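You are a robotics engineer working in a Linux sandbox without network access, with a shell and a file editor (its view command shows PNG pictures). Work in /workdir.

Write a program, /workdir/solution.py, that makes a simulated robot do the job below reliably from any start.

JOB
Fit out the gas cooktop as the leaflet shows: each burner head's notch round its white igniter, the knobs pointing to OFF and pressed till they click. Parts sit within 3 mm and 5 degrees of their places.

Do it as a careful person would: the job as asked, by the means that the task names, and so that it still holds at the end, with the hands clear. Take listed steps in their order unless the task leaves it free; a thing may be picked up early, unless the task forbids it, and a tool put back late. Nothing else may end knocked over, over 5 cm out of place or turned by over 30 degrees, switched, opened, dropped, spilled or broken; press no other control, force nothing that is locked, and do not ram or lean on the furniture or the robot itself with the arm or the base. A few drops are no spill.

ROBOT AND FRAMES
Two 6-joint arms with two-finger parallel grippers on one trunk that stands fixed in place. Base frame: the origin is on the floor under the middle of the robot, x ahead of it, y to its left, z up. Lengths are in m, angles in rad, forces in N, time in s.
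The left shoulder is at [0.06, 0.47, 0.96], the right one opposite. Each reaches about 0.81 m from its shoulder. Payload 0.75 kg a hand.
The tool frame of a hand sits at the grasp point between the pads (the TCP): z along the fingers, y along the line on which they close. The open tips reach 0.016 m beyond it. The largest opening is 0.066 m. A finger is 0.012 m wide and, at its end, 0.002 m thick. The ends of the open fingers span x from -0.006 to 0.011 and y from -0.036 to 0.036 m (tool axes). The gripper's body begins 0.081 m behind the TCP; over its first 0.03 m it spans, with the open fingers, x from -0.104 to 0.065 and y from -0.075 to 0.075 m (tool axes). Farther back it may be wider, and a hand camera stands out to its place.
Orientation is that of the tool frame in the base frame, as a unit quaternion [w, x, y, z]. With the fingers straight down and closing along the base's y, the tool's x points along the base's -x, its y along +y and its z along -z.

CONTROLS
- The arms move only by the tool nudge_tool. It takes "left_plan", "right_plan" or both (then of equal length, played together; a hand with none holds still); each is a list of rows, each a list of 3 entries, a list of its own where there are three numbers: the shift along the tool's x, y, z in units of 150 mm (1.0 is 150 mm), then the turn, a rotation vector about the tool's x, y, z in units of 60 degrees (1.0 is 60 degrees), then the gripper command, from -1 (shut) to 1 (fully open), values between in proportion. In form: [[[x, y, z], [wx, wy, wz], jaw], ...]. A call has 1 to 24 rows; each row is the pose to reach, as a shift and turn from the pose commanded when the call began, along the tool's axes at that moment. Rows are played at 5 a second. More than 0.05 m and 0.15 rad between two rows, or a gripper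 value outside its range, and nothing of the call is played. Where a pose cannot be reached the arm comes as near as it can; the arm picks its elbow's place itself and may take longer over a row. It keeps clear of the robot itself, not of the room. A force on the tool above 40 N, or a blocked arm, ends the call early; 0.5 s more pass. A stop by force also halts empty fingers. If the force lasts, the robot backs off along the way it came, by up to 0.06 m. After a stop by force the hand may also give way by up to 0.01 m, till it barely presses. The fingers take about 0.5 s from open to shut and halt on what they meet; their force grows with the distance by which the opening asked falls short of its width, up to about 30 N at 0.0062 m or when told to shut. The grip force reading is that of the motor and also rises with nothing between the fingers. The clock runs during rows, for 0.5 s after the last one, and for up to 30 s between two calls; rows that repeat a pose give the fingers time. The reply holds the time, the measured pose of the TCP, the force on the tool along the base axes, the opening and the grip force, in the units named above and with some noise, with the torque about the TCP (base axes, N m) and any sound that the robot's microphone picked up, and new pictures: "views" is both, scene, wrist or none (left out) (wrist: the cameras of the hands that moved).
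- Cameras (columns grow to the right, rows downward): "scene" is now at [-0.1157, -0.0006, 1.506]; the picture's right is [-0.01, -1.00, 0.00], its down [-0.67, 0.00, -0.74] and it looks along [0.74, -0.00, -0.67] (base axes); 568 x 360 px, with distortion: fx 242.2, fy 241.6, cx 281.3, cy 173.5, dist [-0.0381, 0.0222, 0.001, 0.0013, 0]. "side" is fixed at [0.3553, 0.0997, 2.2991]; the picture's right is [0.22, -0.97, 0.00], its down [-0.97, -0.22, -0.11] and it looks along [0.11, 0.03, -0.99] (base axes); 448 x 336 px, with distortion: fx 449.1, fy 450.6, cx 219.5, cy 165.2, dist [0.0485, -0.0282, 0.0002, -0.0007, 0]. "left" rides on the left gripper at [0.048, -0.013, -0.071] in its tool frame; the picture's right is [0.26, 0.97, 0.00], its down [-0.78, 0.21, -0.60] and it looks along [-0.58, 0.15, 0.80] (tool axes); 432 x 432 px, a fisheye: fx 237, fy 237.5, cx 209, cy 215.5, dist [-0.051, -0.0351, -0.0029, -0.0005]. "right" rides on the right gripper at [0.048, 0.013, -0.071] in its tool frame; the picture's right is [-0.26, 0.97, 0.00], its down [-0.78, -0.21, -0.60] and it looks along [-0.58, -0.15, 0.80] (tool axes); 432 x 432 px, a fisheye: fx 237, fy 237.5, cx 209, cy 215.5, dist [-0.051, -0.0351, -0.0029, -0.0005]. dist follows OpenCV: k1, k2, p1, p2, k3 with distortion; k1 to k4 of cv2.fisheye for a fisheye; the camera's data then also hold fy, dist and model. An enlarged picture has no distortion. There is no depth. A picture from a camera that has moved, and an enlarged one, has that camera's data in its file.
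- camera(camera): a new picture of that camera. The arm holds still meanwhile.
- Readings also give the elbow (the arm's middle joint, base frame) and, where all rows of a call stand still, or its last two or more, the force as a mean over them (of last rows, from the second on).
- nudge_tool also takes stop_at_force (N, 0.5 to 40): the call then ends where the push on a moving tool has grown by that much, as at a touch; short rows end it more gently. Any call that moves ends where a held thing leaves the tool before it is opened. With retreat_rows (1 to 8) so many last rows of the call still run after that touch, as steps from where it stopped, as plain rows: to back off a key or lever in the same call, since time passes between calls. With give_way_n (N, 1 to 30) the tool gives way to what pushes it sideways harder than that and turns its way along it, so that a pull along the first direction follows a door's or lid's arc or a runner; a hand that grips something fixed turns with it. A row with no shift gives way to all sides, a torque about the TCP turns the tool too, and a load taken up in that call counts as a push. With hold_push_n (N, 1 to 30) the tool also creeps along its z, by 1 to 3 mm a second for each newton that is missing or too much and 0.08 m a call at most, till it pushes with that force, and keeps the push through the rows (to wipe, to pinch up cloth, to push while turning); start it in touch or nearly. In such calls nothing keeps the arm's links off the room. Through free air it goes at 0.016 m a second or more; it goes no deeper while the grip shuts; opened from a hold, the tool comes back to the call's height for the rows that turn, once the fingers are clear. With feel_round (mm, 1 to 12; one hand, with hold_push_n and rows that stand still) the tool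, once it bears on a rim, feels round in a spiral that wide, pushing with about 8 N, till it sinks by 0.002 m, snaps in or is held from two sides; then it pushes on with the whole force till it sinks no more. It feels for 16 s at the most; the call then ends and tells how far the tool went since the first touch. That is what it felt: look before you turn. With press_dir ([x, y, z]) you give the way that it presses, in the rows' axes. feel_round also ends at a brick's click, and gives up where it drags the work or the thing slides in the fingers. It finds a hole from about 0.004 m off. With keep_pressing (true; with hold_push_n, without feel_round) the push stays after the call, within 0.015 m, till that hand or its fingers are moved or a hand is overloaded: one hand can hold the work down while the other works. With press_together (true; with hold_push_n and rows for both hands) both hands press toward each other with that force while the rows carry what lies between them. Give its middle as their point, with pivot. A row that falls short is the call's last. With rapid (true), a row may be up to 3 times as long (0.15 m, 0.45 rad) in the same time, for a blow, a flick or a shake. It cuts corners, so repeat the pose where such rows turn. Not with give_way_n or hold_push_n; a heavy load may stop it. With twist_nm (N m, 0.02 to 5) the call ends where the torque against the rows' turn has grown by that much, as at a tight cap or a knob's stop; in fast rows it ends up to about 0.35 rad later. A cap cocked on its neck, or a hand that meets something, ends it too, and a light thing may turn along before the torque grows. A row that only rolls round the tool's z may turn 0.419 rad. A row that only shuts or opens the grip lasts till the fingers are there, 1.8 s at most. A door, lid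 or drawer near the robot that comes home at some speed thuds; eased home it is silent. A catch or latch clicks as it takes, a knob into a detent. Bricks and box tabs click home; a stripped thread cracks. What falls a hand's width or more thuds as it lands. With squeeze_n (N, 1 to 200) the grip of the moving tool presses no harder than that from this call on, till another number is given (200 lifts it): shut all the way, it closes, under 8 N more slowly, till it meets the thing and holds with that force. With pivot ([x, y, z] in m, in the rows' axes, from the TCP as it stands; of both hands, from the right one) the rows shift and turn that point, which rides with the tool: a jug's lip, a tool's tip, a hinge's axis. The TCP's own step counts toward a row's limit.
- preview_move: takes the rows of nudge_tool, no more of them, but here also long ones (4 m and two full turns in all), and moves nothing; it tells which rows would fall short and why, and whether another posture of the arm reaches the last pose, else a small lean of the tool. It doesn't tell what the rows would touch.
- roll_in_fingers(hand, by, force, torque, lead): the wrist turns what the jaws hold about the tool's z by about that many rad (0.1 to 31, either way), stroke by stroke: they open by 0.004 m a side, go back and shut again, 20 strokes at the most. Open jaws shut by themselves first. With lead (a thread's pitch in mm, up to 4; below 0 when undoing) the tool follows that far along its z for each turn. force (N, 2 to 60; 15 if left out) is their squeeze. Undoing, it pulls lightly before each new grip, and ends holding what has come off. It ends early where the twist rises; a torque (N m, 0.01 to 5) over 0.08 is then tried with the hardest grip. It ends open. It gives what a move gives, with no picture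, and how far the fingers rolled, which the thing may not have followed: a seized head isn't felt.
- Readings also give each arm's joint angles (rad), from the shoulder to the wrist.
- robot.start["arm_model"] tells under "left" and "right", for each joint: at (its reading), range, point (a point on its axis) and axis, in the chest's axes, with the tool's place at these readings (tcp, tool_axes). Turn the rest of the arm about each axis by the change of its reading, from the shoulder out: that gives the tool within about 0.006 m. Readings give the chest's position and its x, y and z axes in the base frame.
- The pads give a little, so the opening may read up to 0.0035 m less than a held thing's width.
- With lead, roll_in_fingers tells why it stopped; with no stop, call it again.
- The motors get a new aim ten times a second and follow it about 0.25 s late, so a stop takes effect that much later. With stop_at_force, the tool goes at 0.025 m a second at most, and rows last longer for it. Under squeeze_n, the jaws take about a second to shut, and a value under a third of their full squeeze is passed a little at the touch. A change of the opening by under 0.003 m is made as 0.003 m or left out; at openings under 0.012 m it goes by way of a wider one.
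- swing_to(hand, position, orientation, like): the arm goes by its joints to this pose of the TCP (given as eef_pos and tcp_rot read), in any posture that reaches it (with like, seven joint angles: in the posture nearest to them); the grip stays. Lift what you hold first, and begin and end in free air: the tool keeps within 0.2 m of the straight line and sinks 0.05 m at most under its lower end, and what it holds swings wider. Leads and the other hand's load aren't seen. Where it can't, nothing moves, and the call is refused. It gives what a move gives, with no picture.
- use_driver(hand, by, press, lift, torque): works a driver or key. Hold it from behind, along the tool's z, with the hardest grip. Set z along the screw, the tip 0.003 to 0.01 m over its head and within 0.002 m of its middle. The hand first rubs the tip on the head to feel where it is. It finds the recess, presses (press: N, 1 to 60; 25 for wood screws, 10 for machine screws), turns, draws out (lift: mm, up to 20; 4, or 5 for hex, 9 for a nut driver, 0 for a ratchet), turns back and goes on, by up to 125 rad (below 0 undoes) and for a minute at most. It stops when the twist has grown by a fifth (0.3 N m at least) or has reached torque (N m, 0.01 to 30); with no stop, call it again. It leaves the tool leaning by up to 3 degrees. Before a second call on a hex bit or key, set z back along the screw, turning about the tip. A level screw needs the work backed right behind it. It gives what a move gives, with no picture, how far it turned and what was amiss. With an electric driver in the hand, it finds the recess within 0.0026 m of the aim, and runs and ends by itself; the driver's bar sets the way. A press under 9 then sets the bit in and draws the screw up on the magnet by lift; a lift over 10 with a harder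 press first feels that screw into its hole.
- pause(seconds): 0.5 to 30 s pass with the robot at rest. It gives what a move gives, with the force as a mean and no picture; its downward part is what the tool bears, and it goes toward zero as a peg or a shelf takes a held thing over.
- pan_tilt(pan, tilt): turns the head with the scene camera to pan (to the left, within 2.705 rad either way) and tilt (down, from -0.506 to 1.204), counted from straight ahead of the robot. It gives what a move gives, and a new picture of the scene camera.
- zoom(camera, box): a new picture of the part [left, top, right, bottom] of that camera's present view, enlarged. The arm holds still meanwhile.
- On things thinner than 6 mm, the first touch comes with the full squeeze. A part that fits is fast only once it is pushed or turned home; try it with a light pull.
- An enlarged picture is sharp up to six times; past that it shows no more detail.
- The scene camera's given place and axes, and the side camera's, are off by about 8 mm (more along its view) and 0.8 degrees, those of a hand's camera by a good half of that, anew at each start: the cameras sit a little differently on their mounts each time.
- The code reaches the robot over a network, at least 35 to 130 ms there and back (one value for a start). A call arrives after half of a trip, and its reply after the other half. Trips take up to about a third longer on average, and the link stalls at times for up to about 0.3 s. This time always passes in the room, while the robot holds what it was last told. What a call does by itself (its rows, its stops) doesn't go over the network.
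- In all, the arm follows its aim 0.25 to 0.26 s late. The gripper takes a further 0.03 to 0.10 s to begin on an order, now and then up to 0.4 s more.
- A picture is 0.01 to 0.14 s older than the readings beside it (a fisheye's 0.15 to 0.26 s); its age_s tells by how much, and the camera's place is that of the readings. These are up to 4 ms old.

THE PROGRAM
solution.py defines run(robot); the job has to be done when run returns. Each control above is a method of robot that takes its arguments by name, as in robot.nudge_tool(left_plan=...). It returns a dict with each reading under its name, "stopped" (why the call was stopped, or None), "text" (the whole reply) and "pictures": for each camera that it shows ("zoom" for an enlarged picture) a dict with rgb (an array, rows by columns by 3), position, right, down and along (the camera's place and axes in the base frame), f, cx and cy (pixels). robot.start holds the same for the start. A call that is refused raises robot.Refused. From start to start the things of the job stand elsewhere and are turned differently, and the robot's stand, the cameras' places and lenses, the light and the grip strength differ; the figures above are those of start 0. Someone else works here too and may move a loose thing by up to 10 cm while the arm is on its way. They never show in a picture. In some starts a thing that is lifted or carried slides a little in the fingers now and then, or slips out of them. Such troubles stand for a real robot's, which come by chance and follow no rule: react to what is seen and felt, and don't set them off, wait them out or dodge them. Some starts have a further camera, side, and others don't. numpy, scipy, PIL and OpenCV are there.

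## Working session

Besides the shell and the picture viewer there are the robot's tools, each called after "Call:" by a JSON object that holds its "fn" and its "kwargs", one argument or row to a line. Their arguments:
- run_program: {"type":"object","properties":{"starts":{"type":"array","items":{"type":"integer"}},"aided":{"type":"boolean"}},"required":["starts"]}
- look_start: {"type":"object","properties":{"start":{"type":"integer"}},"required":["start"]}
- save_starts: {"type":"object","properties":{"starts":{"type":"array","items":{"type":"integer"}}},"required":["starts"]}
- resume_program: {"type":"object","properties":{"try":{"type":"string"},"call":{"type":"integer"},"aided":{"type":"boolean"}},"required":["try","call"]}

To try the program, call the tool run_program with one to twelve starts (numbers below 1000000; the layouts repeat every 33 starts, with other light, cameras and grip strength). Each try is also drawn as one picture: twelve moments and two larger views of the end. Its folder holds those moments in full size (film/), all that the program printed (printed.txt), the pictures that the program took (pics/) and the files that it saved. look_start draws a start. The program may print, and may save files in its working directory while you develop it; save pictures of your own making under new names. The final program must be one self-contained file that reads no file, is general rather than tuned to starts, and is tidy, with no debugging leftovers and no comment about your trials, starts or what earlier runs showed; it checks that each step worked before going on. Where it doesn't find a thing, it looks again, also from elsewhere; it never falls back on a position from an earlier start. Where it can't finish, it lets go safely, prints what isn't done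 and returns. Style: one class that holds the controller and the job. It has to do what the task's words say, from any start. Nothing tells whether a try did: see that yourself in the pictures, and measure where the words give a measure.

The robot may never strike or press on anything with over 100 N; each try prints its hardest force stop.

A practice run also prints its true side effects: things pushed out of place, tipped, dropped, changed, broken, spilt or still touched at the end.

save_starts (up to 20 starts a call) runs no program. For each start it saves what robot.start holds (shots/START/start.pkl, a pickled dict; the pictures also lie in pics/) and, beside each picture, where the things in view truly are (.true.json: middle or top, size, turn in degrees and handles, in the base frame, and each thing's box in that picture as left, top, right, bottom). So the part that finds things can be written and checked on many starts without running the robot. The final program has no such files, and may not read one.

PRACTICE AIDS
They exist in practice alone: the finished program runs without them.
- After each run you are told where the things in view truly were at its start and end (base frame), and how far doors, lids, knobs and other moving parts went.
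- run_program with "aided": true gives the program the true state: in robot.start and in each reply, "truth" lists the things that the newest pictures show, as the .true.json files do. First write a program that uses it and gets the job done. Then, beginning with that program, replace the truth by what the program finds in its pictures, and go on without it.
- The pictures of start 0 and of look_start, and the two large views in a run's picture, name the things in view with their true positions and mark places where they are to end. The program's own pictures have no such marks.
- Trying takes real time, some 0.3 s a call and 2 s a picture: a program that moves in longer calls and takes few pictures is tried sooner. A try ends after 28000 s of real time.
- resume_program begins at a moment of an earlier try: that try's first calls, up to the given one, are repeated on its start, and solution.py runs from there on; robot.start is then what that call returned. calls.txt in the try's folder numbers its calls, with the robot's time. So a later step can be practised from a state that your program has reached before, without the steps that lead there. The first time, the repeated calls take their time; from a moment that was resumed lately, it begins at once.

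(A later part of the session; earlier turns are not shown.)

```bash
cd /workdir && ls && ls src dev runs
```

```text
dev
lay.py
pics
runs
shots
solution.py
src
start0
dev:
ba1.py
ba2.py
base0.py
build.py
cal.pkl
cal.py
fing.pkl
fing.py
geo.py
geo2.py
guard.py
kin1.py
kin2.py
ld.py
mock0.py
mont.py
poses.pkl
reach.py
t_collect.py
t_harness.py
t_start.py
vis0.py

runs:
002_start0
003_start0
004_start0
005_start0
006_start0
007_start0
008_start0
009_start0
010_start0
010_start12
010_start16
010_start3
010_start5
010_start6
011_start0
011_start12
011_start16
011_start3
011_start5
011_start6

src:
a_geom.py
b_vision.py
c_parts.py
d_move.py
e_see.py
```

```bash
cd /workdir && cat src/a_geom.py src/b_vision.py
```

```text
"""Fits out a two-burner gas cooktop: drip rings, heads, caps, grates, bezels, knobs."""
from types import SimpleNamespace as Record

import cv2
import numpy as np
from scipy.optimize import least_squares
from scipy.spatial.transform import Rotation

MM = 1e-3
DEG = np.pi / 180
HANDS = ('left', 'right')


# ---------------------------------------------------------------- poses (4 x 4, also in stacks)

def shift(x=0.0, y=0.0, z=0.0):
    x, y, z = np.broadcast_arrays(x, y, z)
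    T = np.tile(np.eye(4), x.shape + (1, 1))
    T[..., 0, 3], T[..., 1, 3], T[..., 2, 3] = x, y, z
    return T


def turn(axis, angle):
    i, j = {'x': (1, 2), 'y': (2, 0), 'z': (0, 1)}[axis]
    T = np.tile(np.eye(4), np.shape(angle) + (1, 1))
    T[..., i, i] = T[..., j, j] = np.cos(angle)
    T[..., j, i] = np.sin(angle)
    T[..., i, j] = -np.sin(angle)
    return T


def flat(x, y, z, yaw):
    return shift(x, y, z) @ turn('z', yaw)


def twist(v):
    """Pose from a shift and a rotation vector."""
    T = shift(*v[:3])
    T[:3, :3] = Rotation.from_rotvec(v[3:]).as_matrix()
    return T


def untwist(T):
    return np.r_[T[:3, 3], Rotation.from_matrix(T[:3, :3]).as_rotvec()]


def gap(A, B):
    """Shift and rotation vector, in the base axes, that lead from pose B to pose A."""
    return np.r_[A[:3, 3] - B[:3, 3], Rotation.from_matrix(A[:3, :3] @ B[:3, :3].T).as_rotvec()]


def nudged(T, v):
    """T moved by a shift and turned in place by a rotation vector, both in the base axes."""
    out = twist(np.r_[0, 0, 0, v[3:]]) @ T
    out[:3, 3] = T[:3, 3] + v[:3]
    return out


def apply(T, points):
    return points @ np.swapaxes(T[..., :3, :3], -1, -2) + T[..., None, :3, 3]


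def yaw_of(T):
    return np.arctan2(T[..., 1, 0] - T[..., 0, 1], T[..., 0, 0] + T[..., 1, 1])


def tilt_of(T):
    return np.arccos(np.clip(T[2, 2], -1, 1))


def wrap(angle, period=2 * np.pi):
    return (angle + period / 2) % period - period / 2


def grid(*axes):
    return np.stack(np.meshgrid(*axes, indexing='ij'), -1).reshape(-1, len(axes))


def span(half, step):
    return np.arange(-half, half + step / 2, step)


inv = np.linalg.inv
norm = np.linalg.norm
DOWN = np.diag([-1.0, 1.0, -1.0, 1.0])


def aim(azimuth, lean, roll=0.0):
    """Tool orientation: fingers down, their tips swung by lean toward the azimuth."""
    return turn('z', azimuth) @ turn('y', -np.asarray(lean)) @ DOWN @ turn('z', roll)


# ---------------------------------------------------------------- the arm

SHOULDER = {'left': np.array([0.06, 0.47, 0.96]), 'right': np.array([0.06, -0.47, 0.96])}
UPPER_ARM, FOREARM, HAND, CRANK = 0.3058, 0.3000, 0.1997, 0.1961
FLANGE = turn('y', -np.pi / 2) @ DOWN
JOINT_LOW = np.array([-1.7, -1.5, 0.33, -2.2, 0.28, -2.95])
JOINT_HIGH = np.array([1.7, 1.18, 2.85, 2.2, 2.1, 2.95])
MAX_OPENING = 0.066


def forward(hand, q):
    q = np.moveaxis(q, -1, 0)
    elbow = shift(*SHOULDER[hand]) @ turn('z', q[0]) @ turn('y', q[1] + CRANK - np.pi / 2) @ shift(UPPER_ARM)
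    wrist = elbow @ turn('y', q[2] - CRANK) @ shift(FOREARM)
    return wrist @ turn('x', q[3]) @ turn('y', q[4]) @ turn('x', q[5]) @ FLANGE @ shift(z=HAND)


def inverse(hand, T):
    """Joint angles, elbow up; out of reach, the elbow's angle comes out below its limit."""
    w = T[..., :3, 3] - HAND * T[..., :3, 2] - SHOULDER[hand]
    azimuth, out = np.arctan2(w[..., 1], w[..., 0]), np.hypot(w[..., 0], w[..., 1])
    cos = (out ** 2 + w[..., 2] ** 2 - UPPER_ARM ** 2 - FOREARM ** 2) / (2 * UPPER_ARM * FOREARM)
    bend = np.arccos(np.clip(cos, -1, 1))
    rise = np.arctan2(w[..., 2], out) + np.arctan2(FOREARM * np.sin(bend), UPPER_ARM + FOREARM * np.cos(bend))
    M = turn('y', rise - bend) @ turn('z', -azimuth) @ T @ FLANGE.T
    return np.stack([azimuth, np.pi / 2 - CRANK - rise, bend + CRANK, np.arctan2(M[..., 1, 0], -M[..., 2, 0]),
                     np.arccos(np.clip(M[..., 0, 0], -1, 1)), np.arctan2(M[..., 0, 1], M[..., 0, 2])], -1)


def joint_room(q):
    """Angle by which the tightest joint stays inside its limits."""
    return np.minimum(q - JOINT_LOW, JOINT_HIGH - q).min(-1)


def azimuth_of(hand, point):
    return np.arctan2(point[..., 1] - SHOULDER[hand][1], point[..., 0] - SHOULDER[hand][0])


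def distance_of(hand, point):
    return norm(point[..., :2] - SHOULDER[hand][:2], axis=-1)


# ---------------------------------------------------------------- shapes
# A solid is an upright tube or box. An edge sample is a point, a tangent and the way it shows: always, or only
# where it is the outline, of something black or of something glossy.

CREASE, BLACK, GLOSSY = 0, 1, 2


def tube(inner, outer, low, high, x=0.0, y=0.0):
    return np.r_[0, np.array([x, y, inner, outer, low, high]) * MM]


def box(half_x, half_y, low, high, x=0.0, y=0.0):
    return np.r_[1, np.array([x, y, half_x, half_y, low, high]) * MM]


def circle(radius, z, x=0.0, y=0.0, count=48, skip=0.0, shows=CREASE):
    a = skip + (np.arange(count) + 0.5) * (2 * np.pi - 2 * skip) / count
    points = np.c_[x + radius * np.cos(a), y + radius * np.sin(a), np.full(count, z)] * MM
    return np.c_[points, -np.sin(a), np.cos(a), np.zeros(count), np.full(count, shows)]


def line(start, end, count, shows=CREASE):
    start, end = np.array(start) * MM, np.array(end) * MM
    points = start + (end - start) * (np.arange(count)[:, None] + 0.5) / count
    return np.c_[points, np.tile(np.r_[(end - start) / norm(end - start), shows], (count, 1))]


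def black_edges(solid, count):
    """Rims of a black tube, or the long edges of a black box."""
    x, y, a, b, low, high = solid[1:] / MM
    if not solid[0]:
        return np.vstack([circle(r, z, x, y, count, shows=BLACK) for r in (a, b) if r for z in (low, high)])
    along, across = (np.array([a, 0, 0]), np.array([0, b, 0]))[::1 if a > b else -1]
    middles = [np.array([x, y, z]) + side * across for side in (-1, 1) for z in (low, high)]
    return np.vstack([line(m - along, m + along, count, BLACK) for m in middles])


def flanks(radius, low, high, x=0.0, y=0.0, count=24, shows=BLACK):
    """Upright lines all round a cylinder, of which a view keeps those on its outline."""
    feet = circle(radius, low, x, y, count)[:, :3] / MM
    return np.vstack([line(foot, foot + [0, 0, high - low], 4, shows) for foot in feet])


def first_hit(solids, origin, rays):
    """Multiple of each ray at which it first meets one of the solids."""
    rays = np.where(np.abs(rays) < 1e-9, 1e-9, rays)
    square = rays[:, 0] ** 2 + rays[:, 1] ** 2

    def slab(axis, low, high):
        a, b = (low - origin[axis]) / rays[:, axis], (high - origin[axis]) / rays[:, axis]
        return np.minimum(a, b), np.maximum(a, b)

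    def cylinder(x, y, radius):
        middle = ((x - origin[0]) * rays[:, 0] + (y - origin[1]) * rays[:, 1]) / square
        half = middle ** 2 - ((origin[0] - x) ** 2 + (origin[1] - y) ** 2 - radius ** 2) / square
        root = np.sqrt(np.maximum(half, 0))
        return np.where(half > 0, middle - root, np.inf), np.where(half > 0, middle + root, -np.inf)

    nearest = np.full(len(rays), np.inf)
    for is_box, x, y, a, b, low, high in solids:
        enter, leave = slab(2, low, high)
        for lo, hi in [slab(0, x - a, x + a), slab(1, y - b, y + b)] if is_box else [cylinder(x, y, b)]:
            enter, leave = np.maximum(enter, lo), np.minimum(leave, hi)
        if a and not is_box:
            lo, hi = cylinder(x, y, a)
            enter = np.where((enter > lo) & (enter < hi), hi, enter)
        nearest = np.where((enter < leave) & (enter > 0), np.minimum(nearest, enter), nearest)
    return nearest


# ---------------------------------------------------------------- pictures

def camera_pose(picture):
    u, _, v = np.linalg.svd(np.array([picture['right'], picture['down'], picture['along']]).T)
    T = shift(*picture['position'])
    T[:3, :3] = u @ v
    return T


def make_view(picture, pose):
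    rgb = np.asarray(picture['rgb'], np.float32)
    view = Record(pose=pose, focal=np.array([picture['f'], picture.get('fy', picture['f'])]),
                  centre=np.array([picture['cx'], picture['cy']]),
                  fisheye=picture['dist'] if picture.get('model') == 'fisheye' else None,
                  image=cv2.GaussianBlur(rgb, (0, 0), 0.6), valid=np.zeros(rgb.shape[:2], np.uint8))
    view.log = np.log(cv2.GaussianBlur(rgb, (0, 0), 0.9) + 25)
    view.valid[4:-4, 4:-4] = 1
    if view.fisheye is not None:
        rows, columns = np.indices(view.valid.shape)
        view.valid[np.hypot(columns - view.centre[0], rows - view.centre[1]) > 0.92 * view.focal[0]] = 0
    return view


def project(view, points):
    X = (points - view.pose[:3, 3]) @ view.pose[:3, :3]
    if view.fisheye is None:
        return X[..., :2] / np.maximum(X[..., 2:], 1e-3) * view.focal + view.centre
    radius = np.maximum(norm(X[..., :2], axis=-1, keepdims=True), 1e-9)
    angle = np.arctan2(radius, X[..., 2:])
    bent = angle * np.polyval(np.r_[view.fisheye[::-1], 1], np.minimum(angle, 1.2) ** 2)
    return X[..., :2] / radius * bent * view.focal + view.centre


def sample(image, pixels):
    """Nearest pixels of an image; places outside it take its border."""
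    columns = np.clip(pixels[..., 0] + 0.5, 0, image.shape[1] - 1).astype(np.int32)
    rows = np.clip(pixels[..., 1] + 0.5, 0, image.shape[0] - 1).astype(np.int32)
    return image[rows, columns]


def image_normals(view, points, tangents):
    pixels = project(view, points)
    along = project(view, points + 1e-4 * tangents) - pixels
    return pixels, along[:, ::-1] * [-1, 1] / np.maximum(norm(along, axis=1, keepdims=True), 1e-9)


def visible_edges(view, shape, T, others=(), edges=None):
    """Edge samples of a shape at pose T that the view can show, each with the sign of the brightness step
    along its normal (0 if unknown). Others are pairs of solids and pose that may stand in the way."""
    edges = shape.edges if edges is None else edges
    points, tangents = apply(T, edges[:, :3]), edges[:, 3:6] @ T[:3, :3].T
    pixels, normals = image_normals(view, points, tangents)
    keep = sample(view.valid, pixels) > 0
    edges, points, tangents, pixels, normals = (a[keep] for a in (edges, points, tangents, pixels, normals))
    eye = view.pose[:3, 3]
    side = np.cross(points - eye, tangents)
    side /= np.maximum(norm(side, axis=1, keepdims=True), 1e-12)
    gain = ((project(view, points + 1e-4 * side) - pixels) * normals).sum(1, keepdims=True) / 1e-4
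    side /= np.where(np.abs(gain) < 1e-6, 1e-6, gain)

    def hits(solids, pose, offsets):
        rays = np.vstack([points - eye + k * side for k in offsets]) @ pose[:3, :3]
        return first_hit(solids, (eye - pose[:3, 3]) @ pose[:3, :3], rays).reshape(len(offsets), -1)

    keep = hits(shape.solids, T, (-0.2, 0.2)).max(0) > 0.995
    for solids, pose in others:
        keep &= hits(solids, pose, (-2.0, 2.0)).min(0) > 0.985
    far_back, back, front, far_front = hits(shape.outlined, T, (-1.5, -0.1, 0.1, 1.5)) < 3
    keep &= (edges[:, 6] == CREASE) | ((back != front) & (back == far_back) & (front == far_front))
    return np.c_[edges[:, :6], np.where(edges[:, 6] == BLACK, np.where(back, 1, -1), 0)][keep]


def find_steps(view, pixels, normals, signs, reach):
    """Offset along each normal to the brightness or colour step nearby, and the trust in it."""
    offsets = np.arange(-reach - 1.5, reach + 1.51, 0.5)
    grid = (pixels[:, None] + normals[:, None] * offsets[:, None]).astype(np.float32)
    values = cv2.remap(view.image, grid[..., 0], grid[..., 1], cv2.INTER_CUBIC, borderMode=cv2.BORDER_REPLICATE)
    slope = (values[:, 4:] - values[:, :-4]) / 2
    size = np.where(signs[:, None] * slope.sum(2) < 0, 0, norm(slope, axis=2) / np.sqrt(3))
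    before, here, after = size[:, :-2], size[:, 1:-1], size[:, 2:]
    offsets = offsets[3:-3]
    peaks = np.where((here >= before) & (here > after), here, 0)
    best = np.arange(len(pixels)), np.argmax(np.sqrt(peaks) * np.exp(-0.6 * (offsets / reach) ** 2), axis=1)
    bulge = np.minimum(before[best] - 2 * here[best] + after[best], -1e-6)
    fine = 0.5 * np.clip(0.5 * (before[best] - after[best]) / bulge, -1, 1)
    return offsets[best[1]] + fine, np.clip(peaks[best] / 4 - 1, 0, 1)


def track(view, choose_edges, start, prior, spread, reaches=(6, 4, 3, 2, 2)):
    """Pose at which a shape's edges lie on the picture's. Spread is the prior's uncertainty, along and about the
    shape's axes. Support is the share of edge samples found within a pixel."""
    T, fit = start, Record(pose=start, support=0.0, count=0, weight=np.zeros((6, 6)))
    stiffness = np.diag(1 / np.square(spread))
    for index, reach in enumerate(reaches):
        if index % 2 == 0:
            edges = choose_edges(T)
        if len(edges) < 8:
            return fit
        pixels, normals = image_normals(view, apply(T, edges[:, :3]), edges[:, 3:6] @ T[:3, :3].T)
        offsets, trust = find_steps(view, pixels, normals, edges[:, 6], reach)
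        J = np.stack([((project(view, apply(T @ twist(1e-5 * e), edges[:, :3])) - pixels) * normals).sum(1) / 1e-5
                      for e in np.eye(6)], 1)
        drift, change = untwist(inv(prior) @ T), np.zeros(6)
        for scale in np.array([0.6, 0.4, 0.25, 0.25]) * reach:
            w = trust / (1 + ((offsets - J @ change) / scale) ** 2) ** 2
            w *= 4 / max(1.0, w.sum() / 40)
            weight = J.T @ (J * w[:, None])
            change = np.linalg.solve(weight + stiffness, J.T @ (w * offsets) - stiffness @ drift)
        T = T @ twist(change)
        found = (np.abs(offsets - J @ change) < 1.0) * trust
        fit = Record(pose=T, support=found.mean(), count=found.sum(), weight=weight)
    return fit


def sweep(view, edges, poses, half_width, enough=0.7):
    """Mean contrast across the edges, for each of many poses of their shape."""
    edges = edges[np.abs(edges[:, 5]) < 0.5]
    if len(edges) < 4:
        return np.zeros(len(poses))
    edges = edges[np.linspace(0, len(edges) - 1, min(len(edges), 90)).astype(int)]
    across = np.c_[edges[:, 4], -edges[:, 3], np.zeros(len(edges))] * half_width
    scores = []
    for chunk in np.array_split(poses, len(poses) // 2000 + 1):
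        a, b = (project(view, apply(chunk, edges[:, :3] + k * across)) for k in (-1, 1))
        step = sample(view.log, b) - sample(view.log, a)
        contrast = np.where(edges[:, 6] == 0, norm(step, axis=2), step.sum(2) * edges[:, 6] / np.sqrt(3))
        scores.append((np.clip(contrast / enough, -1, 1) * sample(view.valid, a)).mean(1))
    return np.concatenate(scores)
```

```bash
cd /workdir && cat src/c_parts.py src/d_move.py
```

```text
# ---------------------------------------------------------------- the things, in mm
# The cooktop's origin is the middle of its plate; x points away from the knobs, y toward the large burner.
# A part's origin is the middle of its foot; x points along a head's notch and a knob's white line.

TABLE = 0.74
PLATE = 43.5
BURNERS = {'large': (28.7, 118.6), 'small': (28.7, -118.6)}
STEMS = ((-99.9, 45.2), (-99.9, -45.2))
LEG = 78.35
CORNERS = [(1, 1), (-1, 1), (-1, -1), (1, -1)]


def cooktop_shape():
    sockets = [tube(5.8, 9.06, 0, 3.45, x + a * LEG, y + b * LEG) for x, y in BURNERS.values() for a, b in CORNERS]
    black = sockets + [tube(0, 10.7, 0, 4.4, x, y) for x, y in STEMS]
    solids = black + [box(135, 230, -PLATE, 0)] + [tube(0, 3, 0, 29, x, y) for x, y in STEMS]
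    edges = [black_edges(solid, 20) for solid in black]
    rim = [(135 * a, 230 * b, 0) for a, b in CORNERS]
    edges += [line(rim[i - 1], rim[i], 16) for i in range(4)]
    for (x, y), radius in zip(BURNERS.values(), (29, 24)):
        solids += [tube(0, 34, 0, 3, x, y), tube(11.7, radius, 0, 15, x, y)]
    return Record(name='cooktop', solids=solids, outlined=black, edges=np.vstack(edges))


def part_shape(name, solids, edges, face, holds, **more):
    """Face: points on its top. Mark: the edges that tell its turn. Period: the turn after which it is the same,
    0 if round. Pegs: the points that have to meet their holes. Depth: how far they sink in."""
    shape = Record(name=name, solids=solids, outlined=solids, face=face[:, :3], mark=None, period=0.0, brass=False,
                   pegs=np.zeros((1, 3)), radius=max(np.hypot(s[1], s[2]) + s[4] for s in solids),
                   height=max(s[6] for s in solids), holds=np.array([h[0] for h in holds]),
                   effort=np.array([h[1] for h in holds]))
    vars(shape).update(more)
    shape.plain = np.vstack(edges)
    shape.edges = shape.plain if shape.mark is None else np.vstack([shape.plain, shape.mark])
    return shape


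def pinch(point, orientation):
    """Tool pose that has the point between the pads, 5 mm from the tips."""
    return shift(*np.array(point) * MM) @ orientation @ shift(-0.003, 0, -0.011)


def disc_holds(lowest, avoid=()):
    """Holds across the diameter, with the tips no lower than that, each with a cost."""
    holds = []
    for azimuth in np.arange(0, 360, 15):
        if any(abs(wrap(azimuth + 90 - angle, 180)) < 25 for angle in avoid):
            continue
        for lean in np.array([-18, -9, 0, 9, 17, 24, 30, 35, 40]) * DEG:
            z = lowest + 5 * (np.cos(lean) + abs(np.sin(lean)))
            holds.append((pinch((0, 0, z), aim(azimuth * DEG, lean)), 6 * lean ** 2 + 3 * max(0, -lean)))
    return holds


def ring_shape():
    solids = [tube(34.8, 57, 0, 3.3), tube(56.2, 59, 3.3, 12), tube(60.9, 64, 12, 14)]
    edges = [circle(64, 14, count=64, shows=GLOSSY), circle(57, 0, count=64, shows=GLOSSY), circle(60.9, 14),
             circle(34.8, 3.3, shows=GLOSSY), circle(34.8, 0, shows=GLOSSY), circle(55.2, 3.3)]
    holds = [(turn('z', azimuth * DEG) @ pinch((-60.3, 0, 10), aim(0, 27 * DEG, roll * DEG)), 0.0)
             for azimuth in np.arange(0, 360, 15) for roll in (-90, 90)]
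    return part_shape('drip ring', solids, edges, circle(46, 3.3, count=12), holds, width=0.003, opening=0.022,
                      squeeze=30, depth=0.003, clear=0.028)


def head_shape(size, radius):
    solids = [tube(14.1, radius, 17.4, 24), tube(0, radius, 9.6, 17.4), tube(0, 11, 0, 9.6)]
    edges = [circle(radius, 24), circle(14.1, 24), circle(14.1, 17.4), circle(7.55, 17.4, count=32),
             circle(radius, 9.6, shows=GLOSSY)]
    notch = [(radius - 0.3, 4, 24), (radius - 7.9, 4, 24), (radius - 7.9, -4, 24), (radius - 0.3, -4, 24)]
    return part_shape(size + ' burner head', solids, edges, circle(19, 24, count=12), disc_holds(12.5, [0]),
                      mark=np.vstack([line(a, b, 6) for a, b in zip(notch, notch[1:])]), period=2 * np.pi, brass=True,
                      width=2 * radius * MM, opening=MAX_OPENING, squeeze=20, depth=0.0096, clear=0.013)


def cap_shape(size, radius):
    rims = [(radius, 7), (radius, 9.2), (radius - 3, 11.5), (radius - 11, 13.5)]
    solids = [tube(0, r, low, high) for (_, low), (r, high) in zip(rims, rims[1:])] + [tube(0, 13.5, 0, 7)]
    edges = [circle(r, z, count=64, shows=GLOSSY) for r, z in rims]
    return part_shape(size + ' burner cap', solids, edges, circle(radius - 6, 12, count=12), disc_holds(4.5),
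                      width=2 * radius * MM, opening=MAX_OPENING, squeeze=14, depth=0.0066, clear=0.007)


def grate_shape():
    frame = [box(82.2, 3.85, 37.4, 45.5, 0, side * LEG) for side in (1, -1)]
    frame += [box(3.85, 82.2, 37.4, 45.5, side * LEG, 0) for side in (1, -1)]
    prongs = [box(29.5, 3.07, 42.1, 51, side * 52.1, 0) for side in (1, -1)]
    prongs += [box(3.07, 29.5, 42.1, 51, 0, side * 52.1) for side in (1, -1)]
    legs = [tube(0, 4.17, 0, 37.4, a * LEG, b * LEG) for a, b in CORNERS]
    edges = [black_edges(bar, 14) for bar in frame] + [black_edges(bar, 8) for bar in prongs]
    edges += [black_edges(leg, 8) for leg in legs] + [flanks(4.17, 0, 37.4, a * LEG, b * LEG) for a, b in CORNERS]
    face = np.array([(a * x, b * y, 44) for a, b in CORNERS for x, y in ((LEG, 40), (40, LEG), (50, 0), (0, 50))])
    holds = [(turn('z', quarter * np.pi / 2) @ pinch((-out, 0, 46), aim(0, lean * DEG)), 6 * (lean * DEG) ** 2 + cost)
             for quarter in range(4) for out, cost in ((31, 0), (45, 1)) for lean in (0, 9, 17, 24, 30, 35, 40)]
    return part_shape('grate', frame + prongs + legs, edges, face * MM, holds, period=np.pi / 2, radius=0.116,
                      pegs=np.array([(a * LEG, b * LEG, 0) for a, b in CORNERS]) * MM, width=0.006, opening=0.026,
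                      squeeze=200, depth=0.0035, clear=0.004)


def bezel_shape():
    edges = [circle(23.2, 7.8), circle(11.25, 8), circle(11.25, 0, count=16, shows=GLOSSY)]
    return part_shape('bezel', [tube(11.25, 23.2, 0, 8)], edges, circle(17, 8, count=12), disc_holds(1.2),
                      width=0.046, opening=0.062, squeeze=14, depth=0.005, clear=0.030)


def knob_shape():
    edges = [circle(16.9, 22.8, shows=GLOSSY), circle(18, 0, shows=GLOSSY)]
    stripe = [(15, 1.75, 24.5), (1.7, 1.75, 24.5), (1.7, -1.75, 24.5), (15, -1.75, 24.5)]
    mark = np.vstack([line(a, b, count) for a, b, count in zip(stripe, stripe[1:], (10, 2, 10))])
    return part_shape('knob', [tube(0, 16.9, 0, 22.8), tube(0, 18, 0, 1)], edges, circle(10, 24, count=12),
                      disc_holds(9, [0]), mark=mark, period=2 * np.pi, width=0.035, opening=0.052, squeeze=200,
                      depth=0.02, clear=0.022, height=0.025)


COOKTOP, RING, GRATE, BEZEL, KNOB = cooktop_shape(), ring_shape(), grate_shape(), bezel_shape(), knob_shape()
HEADS = {'large': head_shape('large', 29), 'small': head_shape('small', 24)}
CAPS = {'large': cap_shape('large', 30), 'small': cap_shape('small', 25)}
LEAFLET = [box(120, 270, -PLATE, 225, 275, 0)]

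# The leaflet's steps: the part, and its place as x, y, z and turn on the cooktop.
STEPS = ([(RING, (*BURNERS[size], 0, 0)) for size in BURNERS]
         + [(HEADS[size], (*BURNERS[size], 5.4, 180)) for size in BURNERS]
         + [(CAPS[size], (*BURNERS[size], 22.8, 0)) for size in BURNERS]
         + [(GRATE, (*BURNERS[size], 0, 0)) for size in BURNERS]
         + [(BEZEL, (*stem, 0, 0)) for stem in STEMS] + [(KNOB, (*stem, 8, 0)) for stem in STEMS])

# A finger, from the line on which the tips meet: its pointed end and its root, as convex hulls.
FINGER = [np.array([(8, 0, 16), (-2, 0, 16), (8, 1.6, 16), (-2, 1.6, 16), (17, 21.5, -28), (-25, 6, -50),
                    (10, 3, -35), (-20, 30, -50)]) * MM,
          np.array([(16, 3, -30), (16, 32, -30), (22, 3, -40), (22, 32, -40), (20, 3, -60), (20, 45, -60),
                    (-35, 6, -66), (-35, 45, -66)]) * MM]


def finger_points(opening):
    """Points all through the hulls of both fingers, in the tool frame."""
    share = np.linspace(0, 1, 6)[:, None, None, None]
    filled = [(hull[:, None] * share + hull * (1 - share)).reshape(-1, 3) for hull in FINGER]
    return [(points + [0, opening / 2, 0]) * [1, side, 1] for points in filled for side in (1, -1)]


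def finger_edges(opening):
    edges = []
    for side in (1, -1):
        y = opening / 2 / MM - 0.1
        back, tip, far = (8, side * (y + 1.6), 15.8), (8, side * y, 15.8), (-1.9, side * y, 15.8)
        outline = np.vstack([line((15.1, side * (y + 17.6), -20), back, 20), line(tip, far, 12),
                             line(far, (-21.6, side * (y + 5.5), -40), 20)])
        outline[:, 6] = side
        edges.append(outline)
    return np.vstack(edges)


def hand_points(opening):
    """Points on the outside of the fingers, and on the gripper's body with its camera."""
    fingers = [(x, side * (opening / 2 / MM + y), z) for side in (1, -1)
               for z, xs, ys in ((16, (-2, 3, 8), (0, 1.6)), (6, (-5, 10), (0, 6)), (-10, (-11, 13), (2, 13)),
                                 (-30, (-18, 18), (4, 30)), (-60, (-28, 22), (4, 45))) for x in xs for y in ys]
    body = [(x, y, z) for x in (-104, -60, -20, 20) for y in (-75, -40, 0, 40, 75) for z in (-81, -111)
            if x > -100 or abs(y) < 50]
    body += [(x, y, z) for x, z in ((40, -64), (66, -78)) for y in (-30, -10, 10, 30)]
    return np.array(fingers) * MM, np.array(body) * MM


class Setback(Exception):
    """A step went otherwise than planned; the job looks again and plans anew."""


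class CooktopFitter:
    """Drives both arms by what the cameras show, and works through the leaflet's steps."""

    def __init__(self, robot):
        self.robot = robot
        self.reading = robot.start
        self.command = {hand: self.read_pose(hand) for hand in HANDS}
        self.jaw = dict.fromkeys(HANDS, MAX_OPENING)
        self.parked = dict.fromkeys(HANDS, False)
        self.sag = {hand: np.array([0, 0, -0.004, 0, 0, 0]) for hand in HANDS}
        self.offsets = {hand: np.zeros(6) for hand in HANDS}
        self.mount = {}
        self.scene = self.scene_fix = None
        self.hob = None
        self.table = None
        self.parts = [Record(shape=shape, pose=None, fitted=False) for shape, _ in STEPS]
        self.held = None

    # ------------------------------------------------------------ readings and motion

    def call(self, control, **arguments):
        reply = getattr(self.robot, control)(**arguments)
        if 'left_eef_pos' in reply:
            self.reading = reply
        return reply

    def read_pose(self, hand):
        T = shift(*self.reading[hand + '_eef_pos'])
        T[:3, :3] = Rotation.from_quat(np.roll(self.reading[hand + '_tcp_rot'], -1)).as_matrix()
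        return T

    def opening(self, hand):
        return self.reading[hand + '_opening']

    @staticmethod
    def rejoint(hand, T, offsets):
        """The pose that the tool takes when these angles are added to its joints."""
        q = inverse(hand, T)
        return forward(hand, q + offsets) @ inv(forward(hand, q)) @ T

    def tool(self, hand):
        """Where the tool truly is."""
        return self.rejoint(hand, self.read_pose(hand), self.offsets[hand])

    def order_for(self, hand, T):
        """The pose to command so that the tool truly comes to rest at T."""
        return nudged(self.rejoint(hand, T, -self.offsets[hand]), -self.sag[hand])

    def play(self, hand, poses, opening=None, **options):
        """Commands the poses one after the other, with rows between them where they lie far apart."""
        if opening is not None:
            self.jaw[hand] = opening
        self.parked[hand] = False
        rows = []
        for before, pose in zip([self.command[hand]] + list(poses), poses):
            step = gap(pose, before)
            count = int(max(norm(step[:3]) / 0.045, norm(step[3:]) / 0.135)) + 1
            rows += [nudged(before, step * (i + 1) / count) for i in range(count)]
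        jaw = float(np.clip(2 * self.jaw[hand] / MAX_OPENING - 1, -1, 1))
        for first in range(0, len(rows), 24):
            steps = [untwist(inv(self.command[hand]) @ row) for row in rows[first:first + 24]]
            plan = [[(s[:3] / 0.15).tolist(), (s[3:] / (60 * DEG)).tolist(), jaw] for s in steps]
            reply = self.call('nudge_tool', **{hand + '_plan': plan}, **options)
            self.command[hand] = rows[first + len(steps) - 1]
            if reply['stopped'] or 'reach' in reply['text'] or 'commanded pose is now' in reply['text']:
                self.command[hand] = self.read_pose(hand)
                raise Setback(reply['stopped'] or 'a pose was out of reach')
        return reply

    def set_jaw(self, hand, opening, **options):
        self.play(hand, [self.command[hand]] * 2, opening, **options)

    def rise(self, hand, height, opening=None):
        """Straight up by so much, and back toward the shoulder as far as the reach demands."""
        here = self.command[hand]
        back = np.arange(0, 0.08, 0.004)
        azimuth = azimuth_of(hand, here[:3, 3])
        poses = shift(-back * np.cos(azimuth), -back * np.sin(azimuth), height) @ here
        self.play(hand, [poses[np.argmax(inverse(hand, poses)[:, 2] > 0.29)]], opening)

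    def travel(self, hand, T, opening=None):
        """Takes the empty hand to T by its joints, high enough to pass over everything."""
        goal = self.order_for(hand, T)
        ends = inverse(hand, np.array([self.command[hand], goal]))
        heights, points = self.height_map(margin=0.012), np.vstack(hand_points(MAX_OPENING))
        count = int(np.abs(ends[1] - ends[0]).max() / 0.12) + 2
        line_of = np.linspace(0, 1, count + 1)[:, None]
        for lift in np.arange(0, 0.4, 0.025):
            raised = ends - [0, lift, 0, 0, 0, 0]
            path = forward(hand, raised[0] + (raised[1] - raised[0]) * line_of)
            if self.clearance(heights, path, points).min() > 0.04:
                break
        self.play(hand, ([path[0]] if lift else []) + list(path) + [goal], opening)

    def park(self, hand):
        if not self.parked[hand]:
            self.travel(hand, self.parking_pose(hand))
            self.parked[hand] = True

    @staticmethod
    def parking_pose(hand):
        return shift(*SHOULDER[hand]) @ turn('z', 0.5 if hand == 'left' else 0.08) @ shift(0.27, 0, 0.09) @ DOWN

    def swing_home(self, hand):
        """Parks the arm from free air by an absolute move, after which its commanded pose is known for certain."""
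        T, mirror = self.parking_pose(hand), -1 if hand == 'left' else 1
        q = inverse(hand, T)
        reply = self.call('swing_to', hand=hand, position=T[:3, 3].tolist(),
                          orientation=np.roll(Rotation.from_matrix(T[:3, :3]).as_quat(), 1).tolist(),
                          like=[mirror * q[0], q[1], 0.0, q[2], mirror * q[3], q[4], mirror * q[5]])
        self.command[hand] = self.read_pose(hand) if reply['stopped'] else T
        self.parked[hand] = not reply['stopped']

    def miss(self, hand, T, points):
        """How far these points of the tool frame are from where they would be at pose T."""
        return apply(self.tool(hand), points) - apply(T, points)

    def settle(self, hand, T, points, tolerance, tries=6):
        """Comes down onto T. The joints stick, so each gets a run-up from the same side every time,
        which makes the error repeat; it is taken off the next approach."""
        for attempt in range(tries):
            goal = self.order_for(hand, T)
            q, above = inverse(hand, np.array([goal, shift(z=0.012) @ goal]))
            side = np.where(np.abs(above - q) > 0.2 * DEG, np.sign(above - q), [1, -1, -1, 1, 1, 1])
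            run_up = side * np.array([0.9, 1.5, 1.3, 1.3, 1.3, 1.3]) * DEG
            run_up[2] = max(run_up[2], 0.25 - above[2])
            self.play(hand, list(forward(hand, above + run_up * np.array([[1], [1], [0.5], [0]])))
                      + [shift(z=0.006) @ goal, goal])
            error = self.miss(hand, T, points)
            sideways = norm(error[:, :2], axis=1).max()
            if sideways < tolerance * (1 + 0.12 * attempt) and np.abs(error[:, 2]).max() < 0.003:
                return True
            self.sag[hand] += gap(self.tool(hand), T) * (1.0 if sideways > 2 * tolerance else 0.65)
        return False

    def lower(self, hand, depth, **options):
        count = int(abs(depth) / 0.005) + 1
        return self.play(hand, [shift(z=-depth * (i + 1) / count) @ self.command[hand] for i in range(count)],
                         **options)
```

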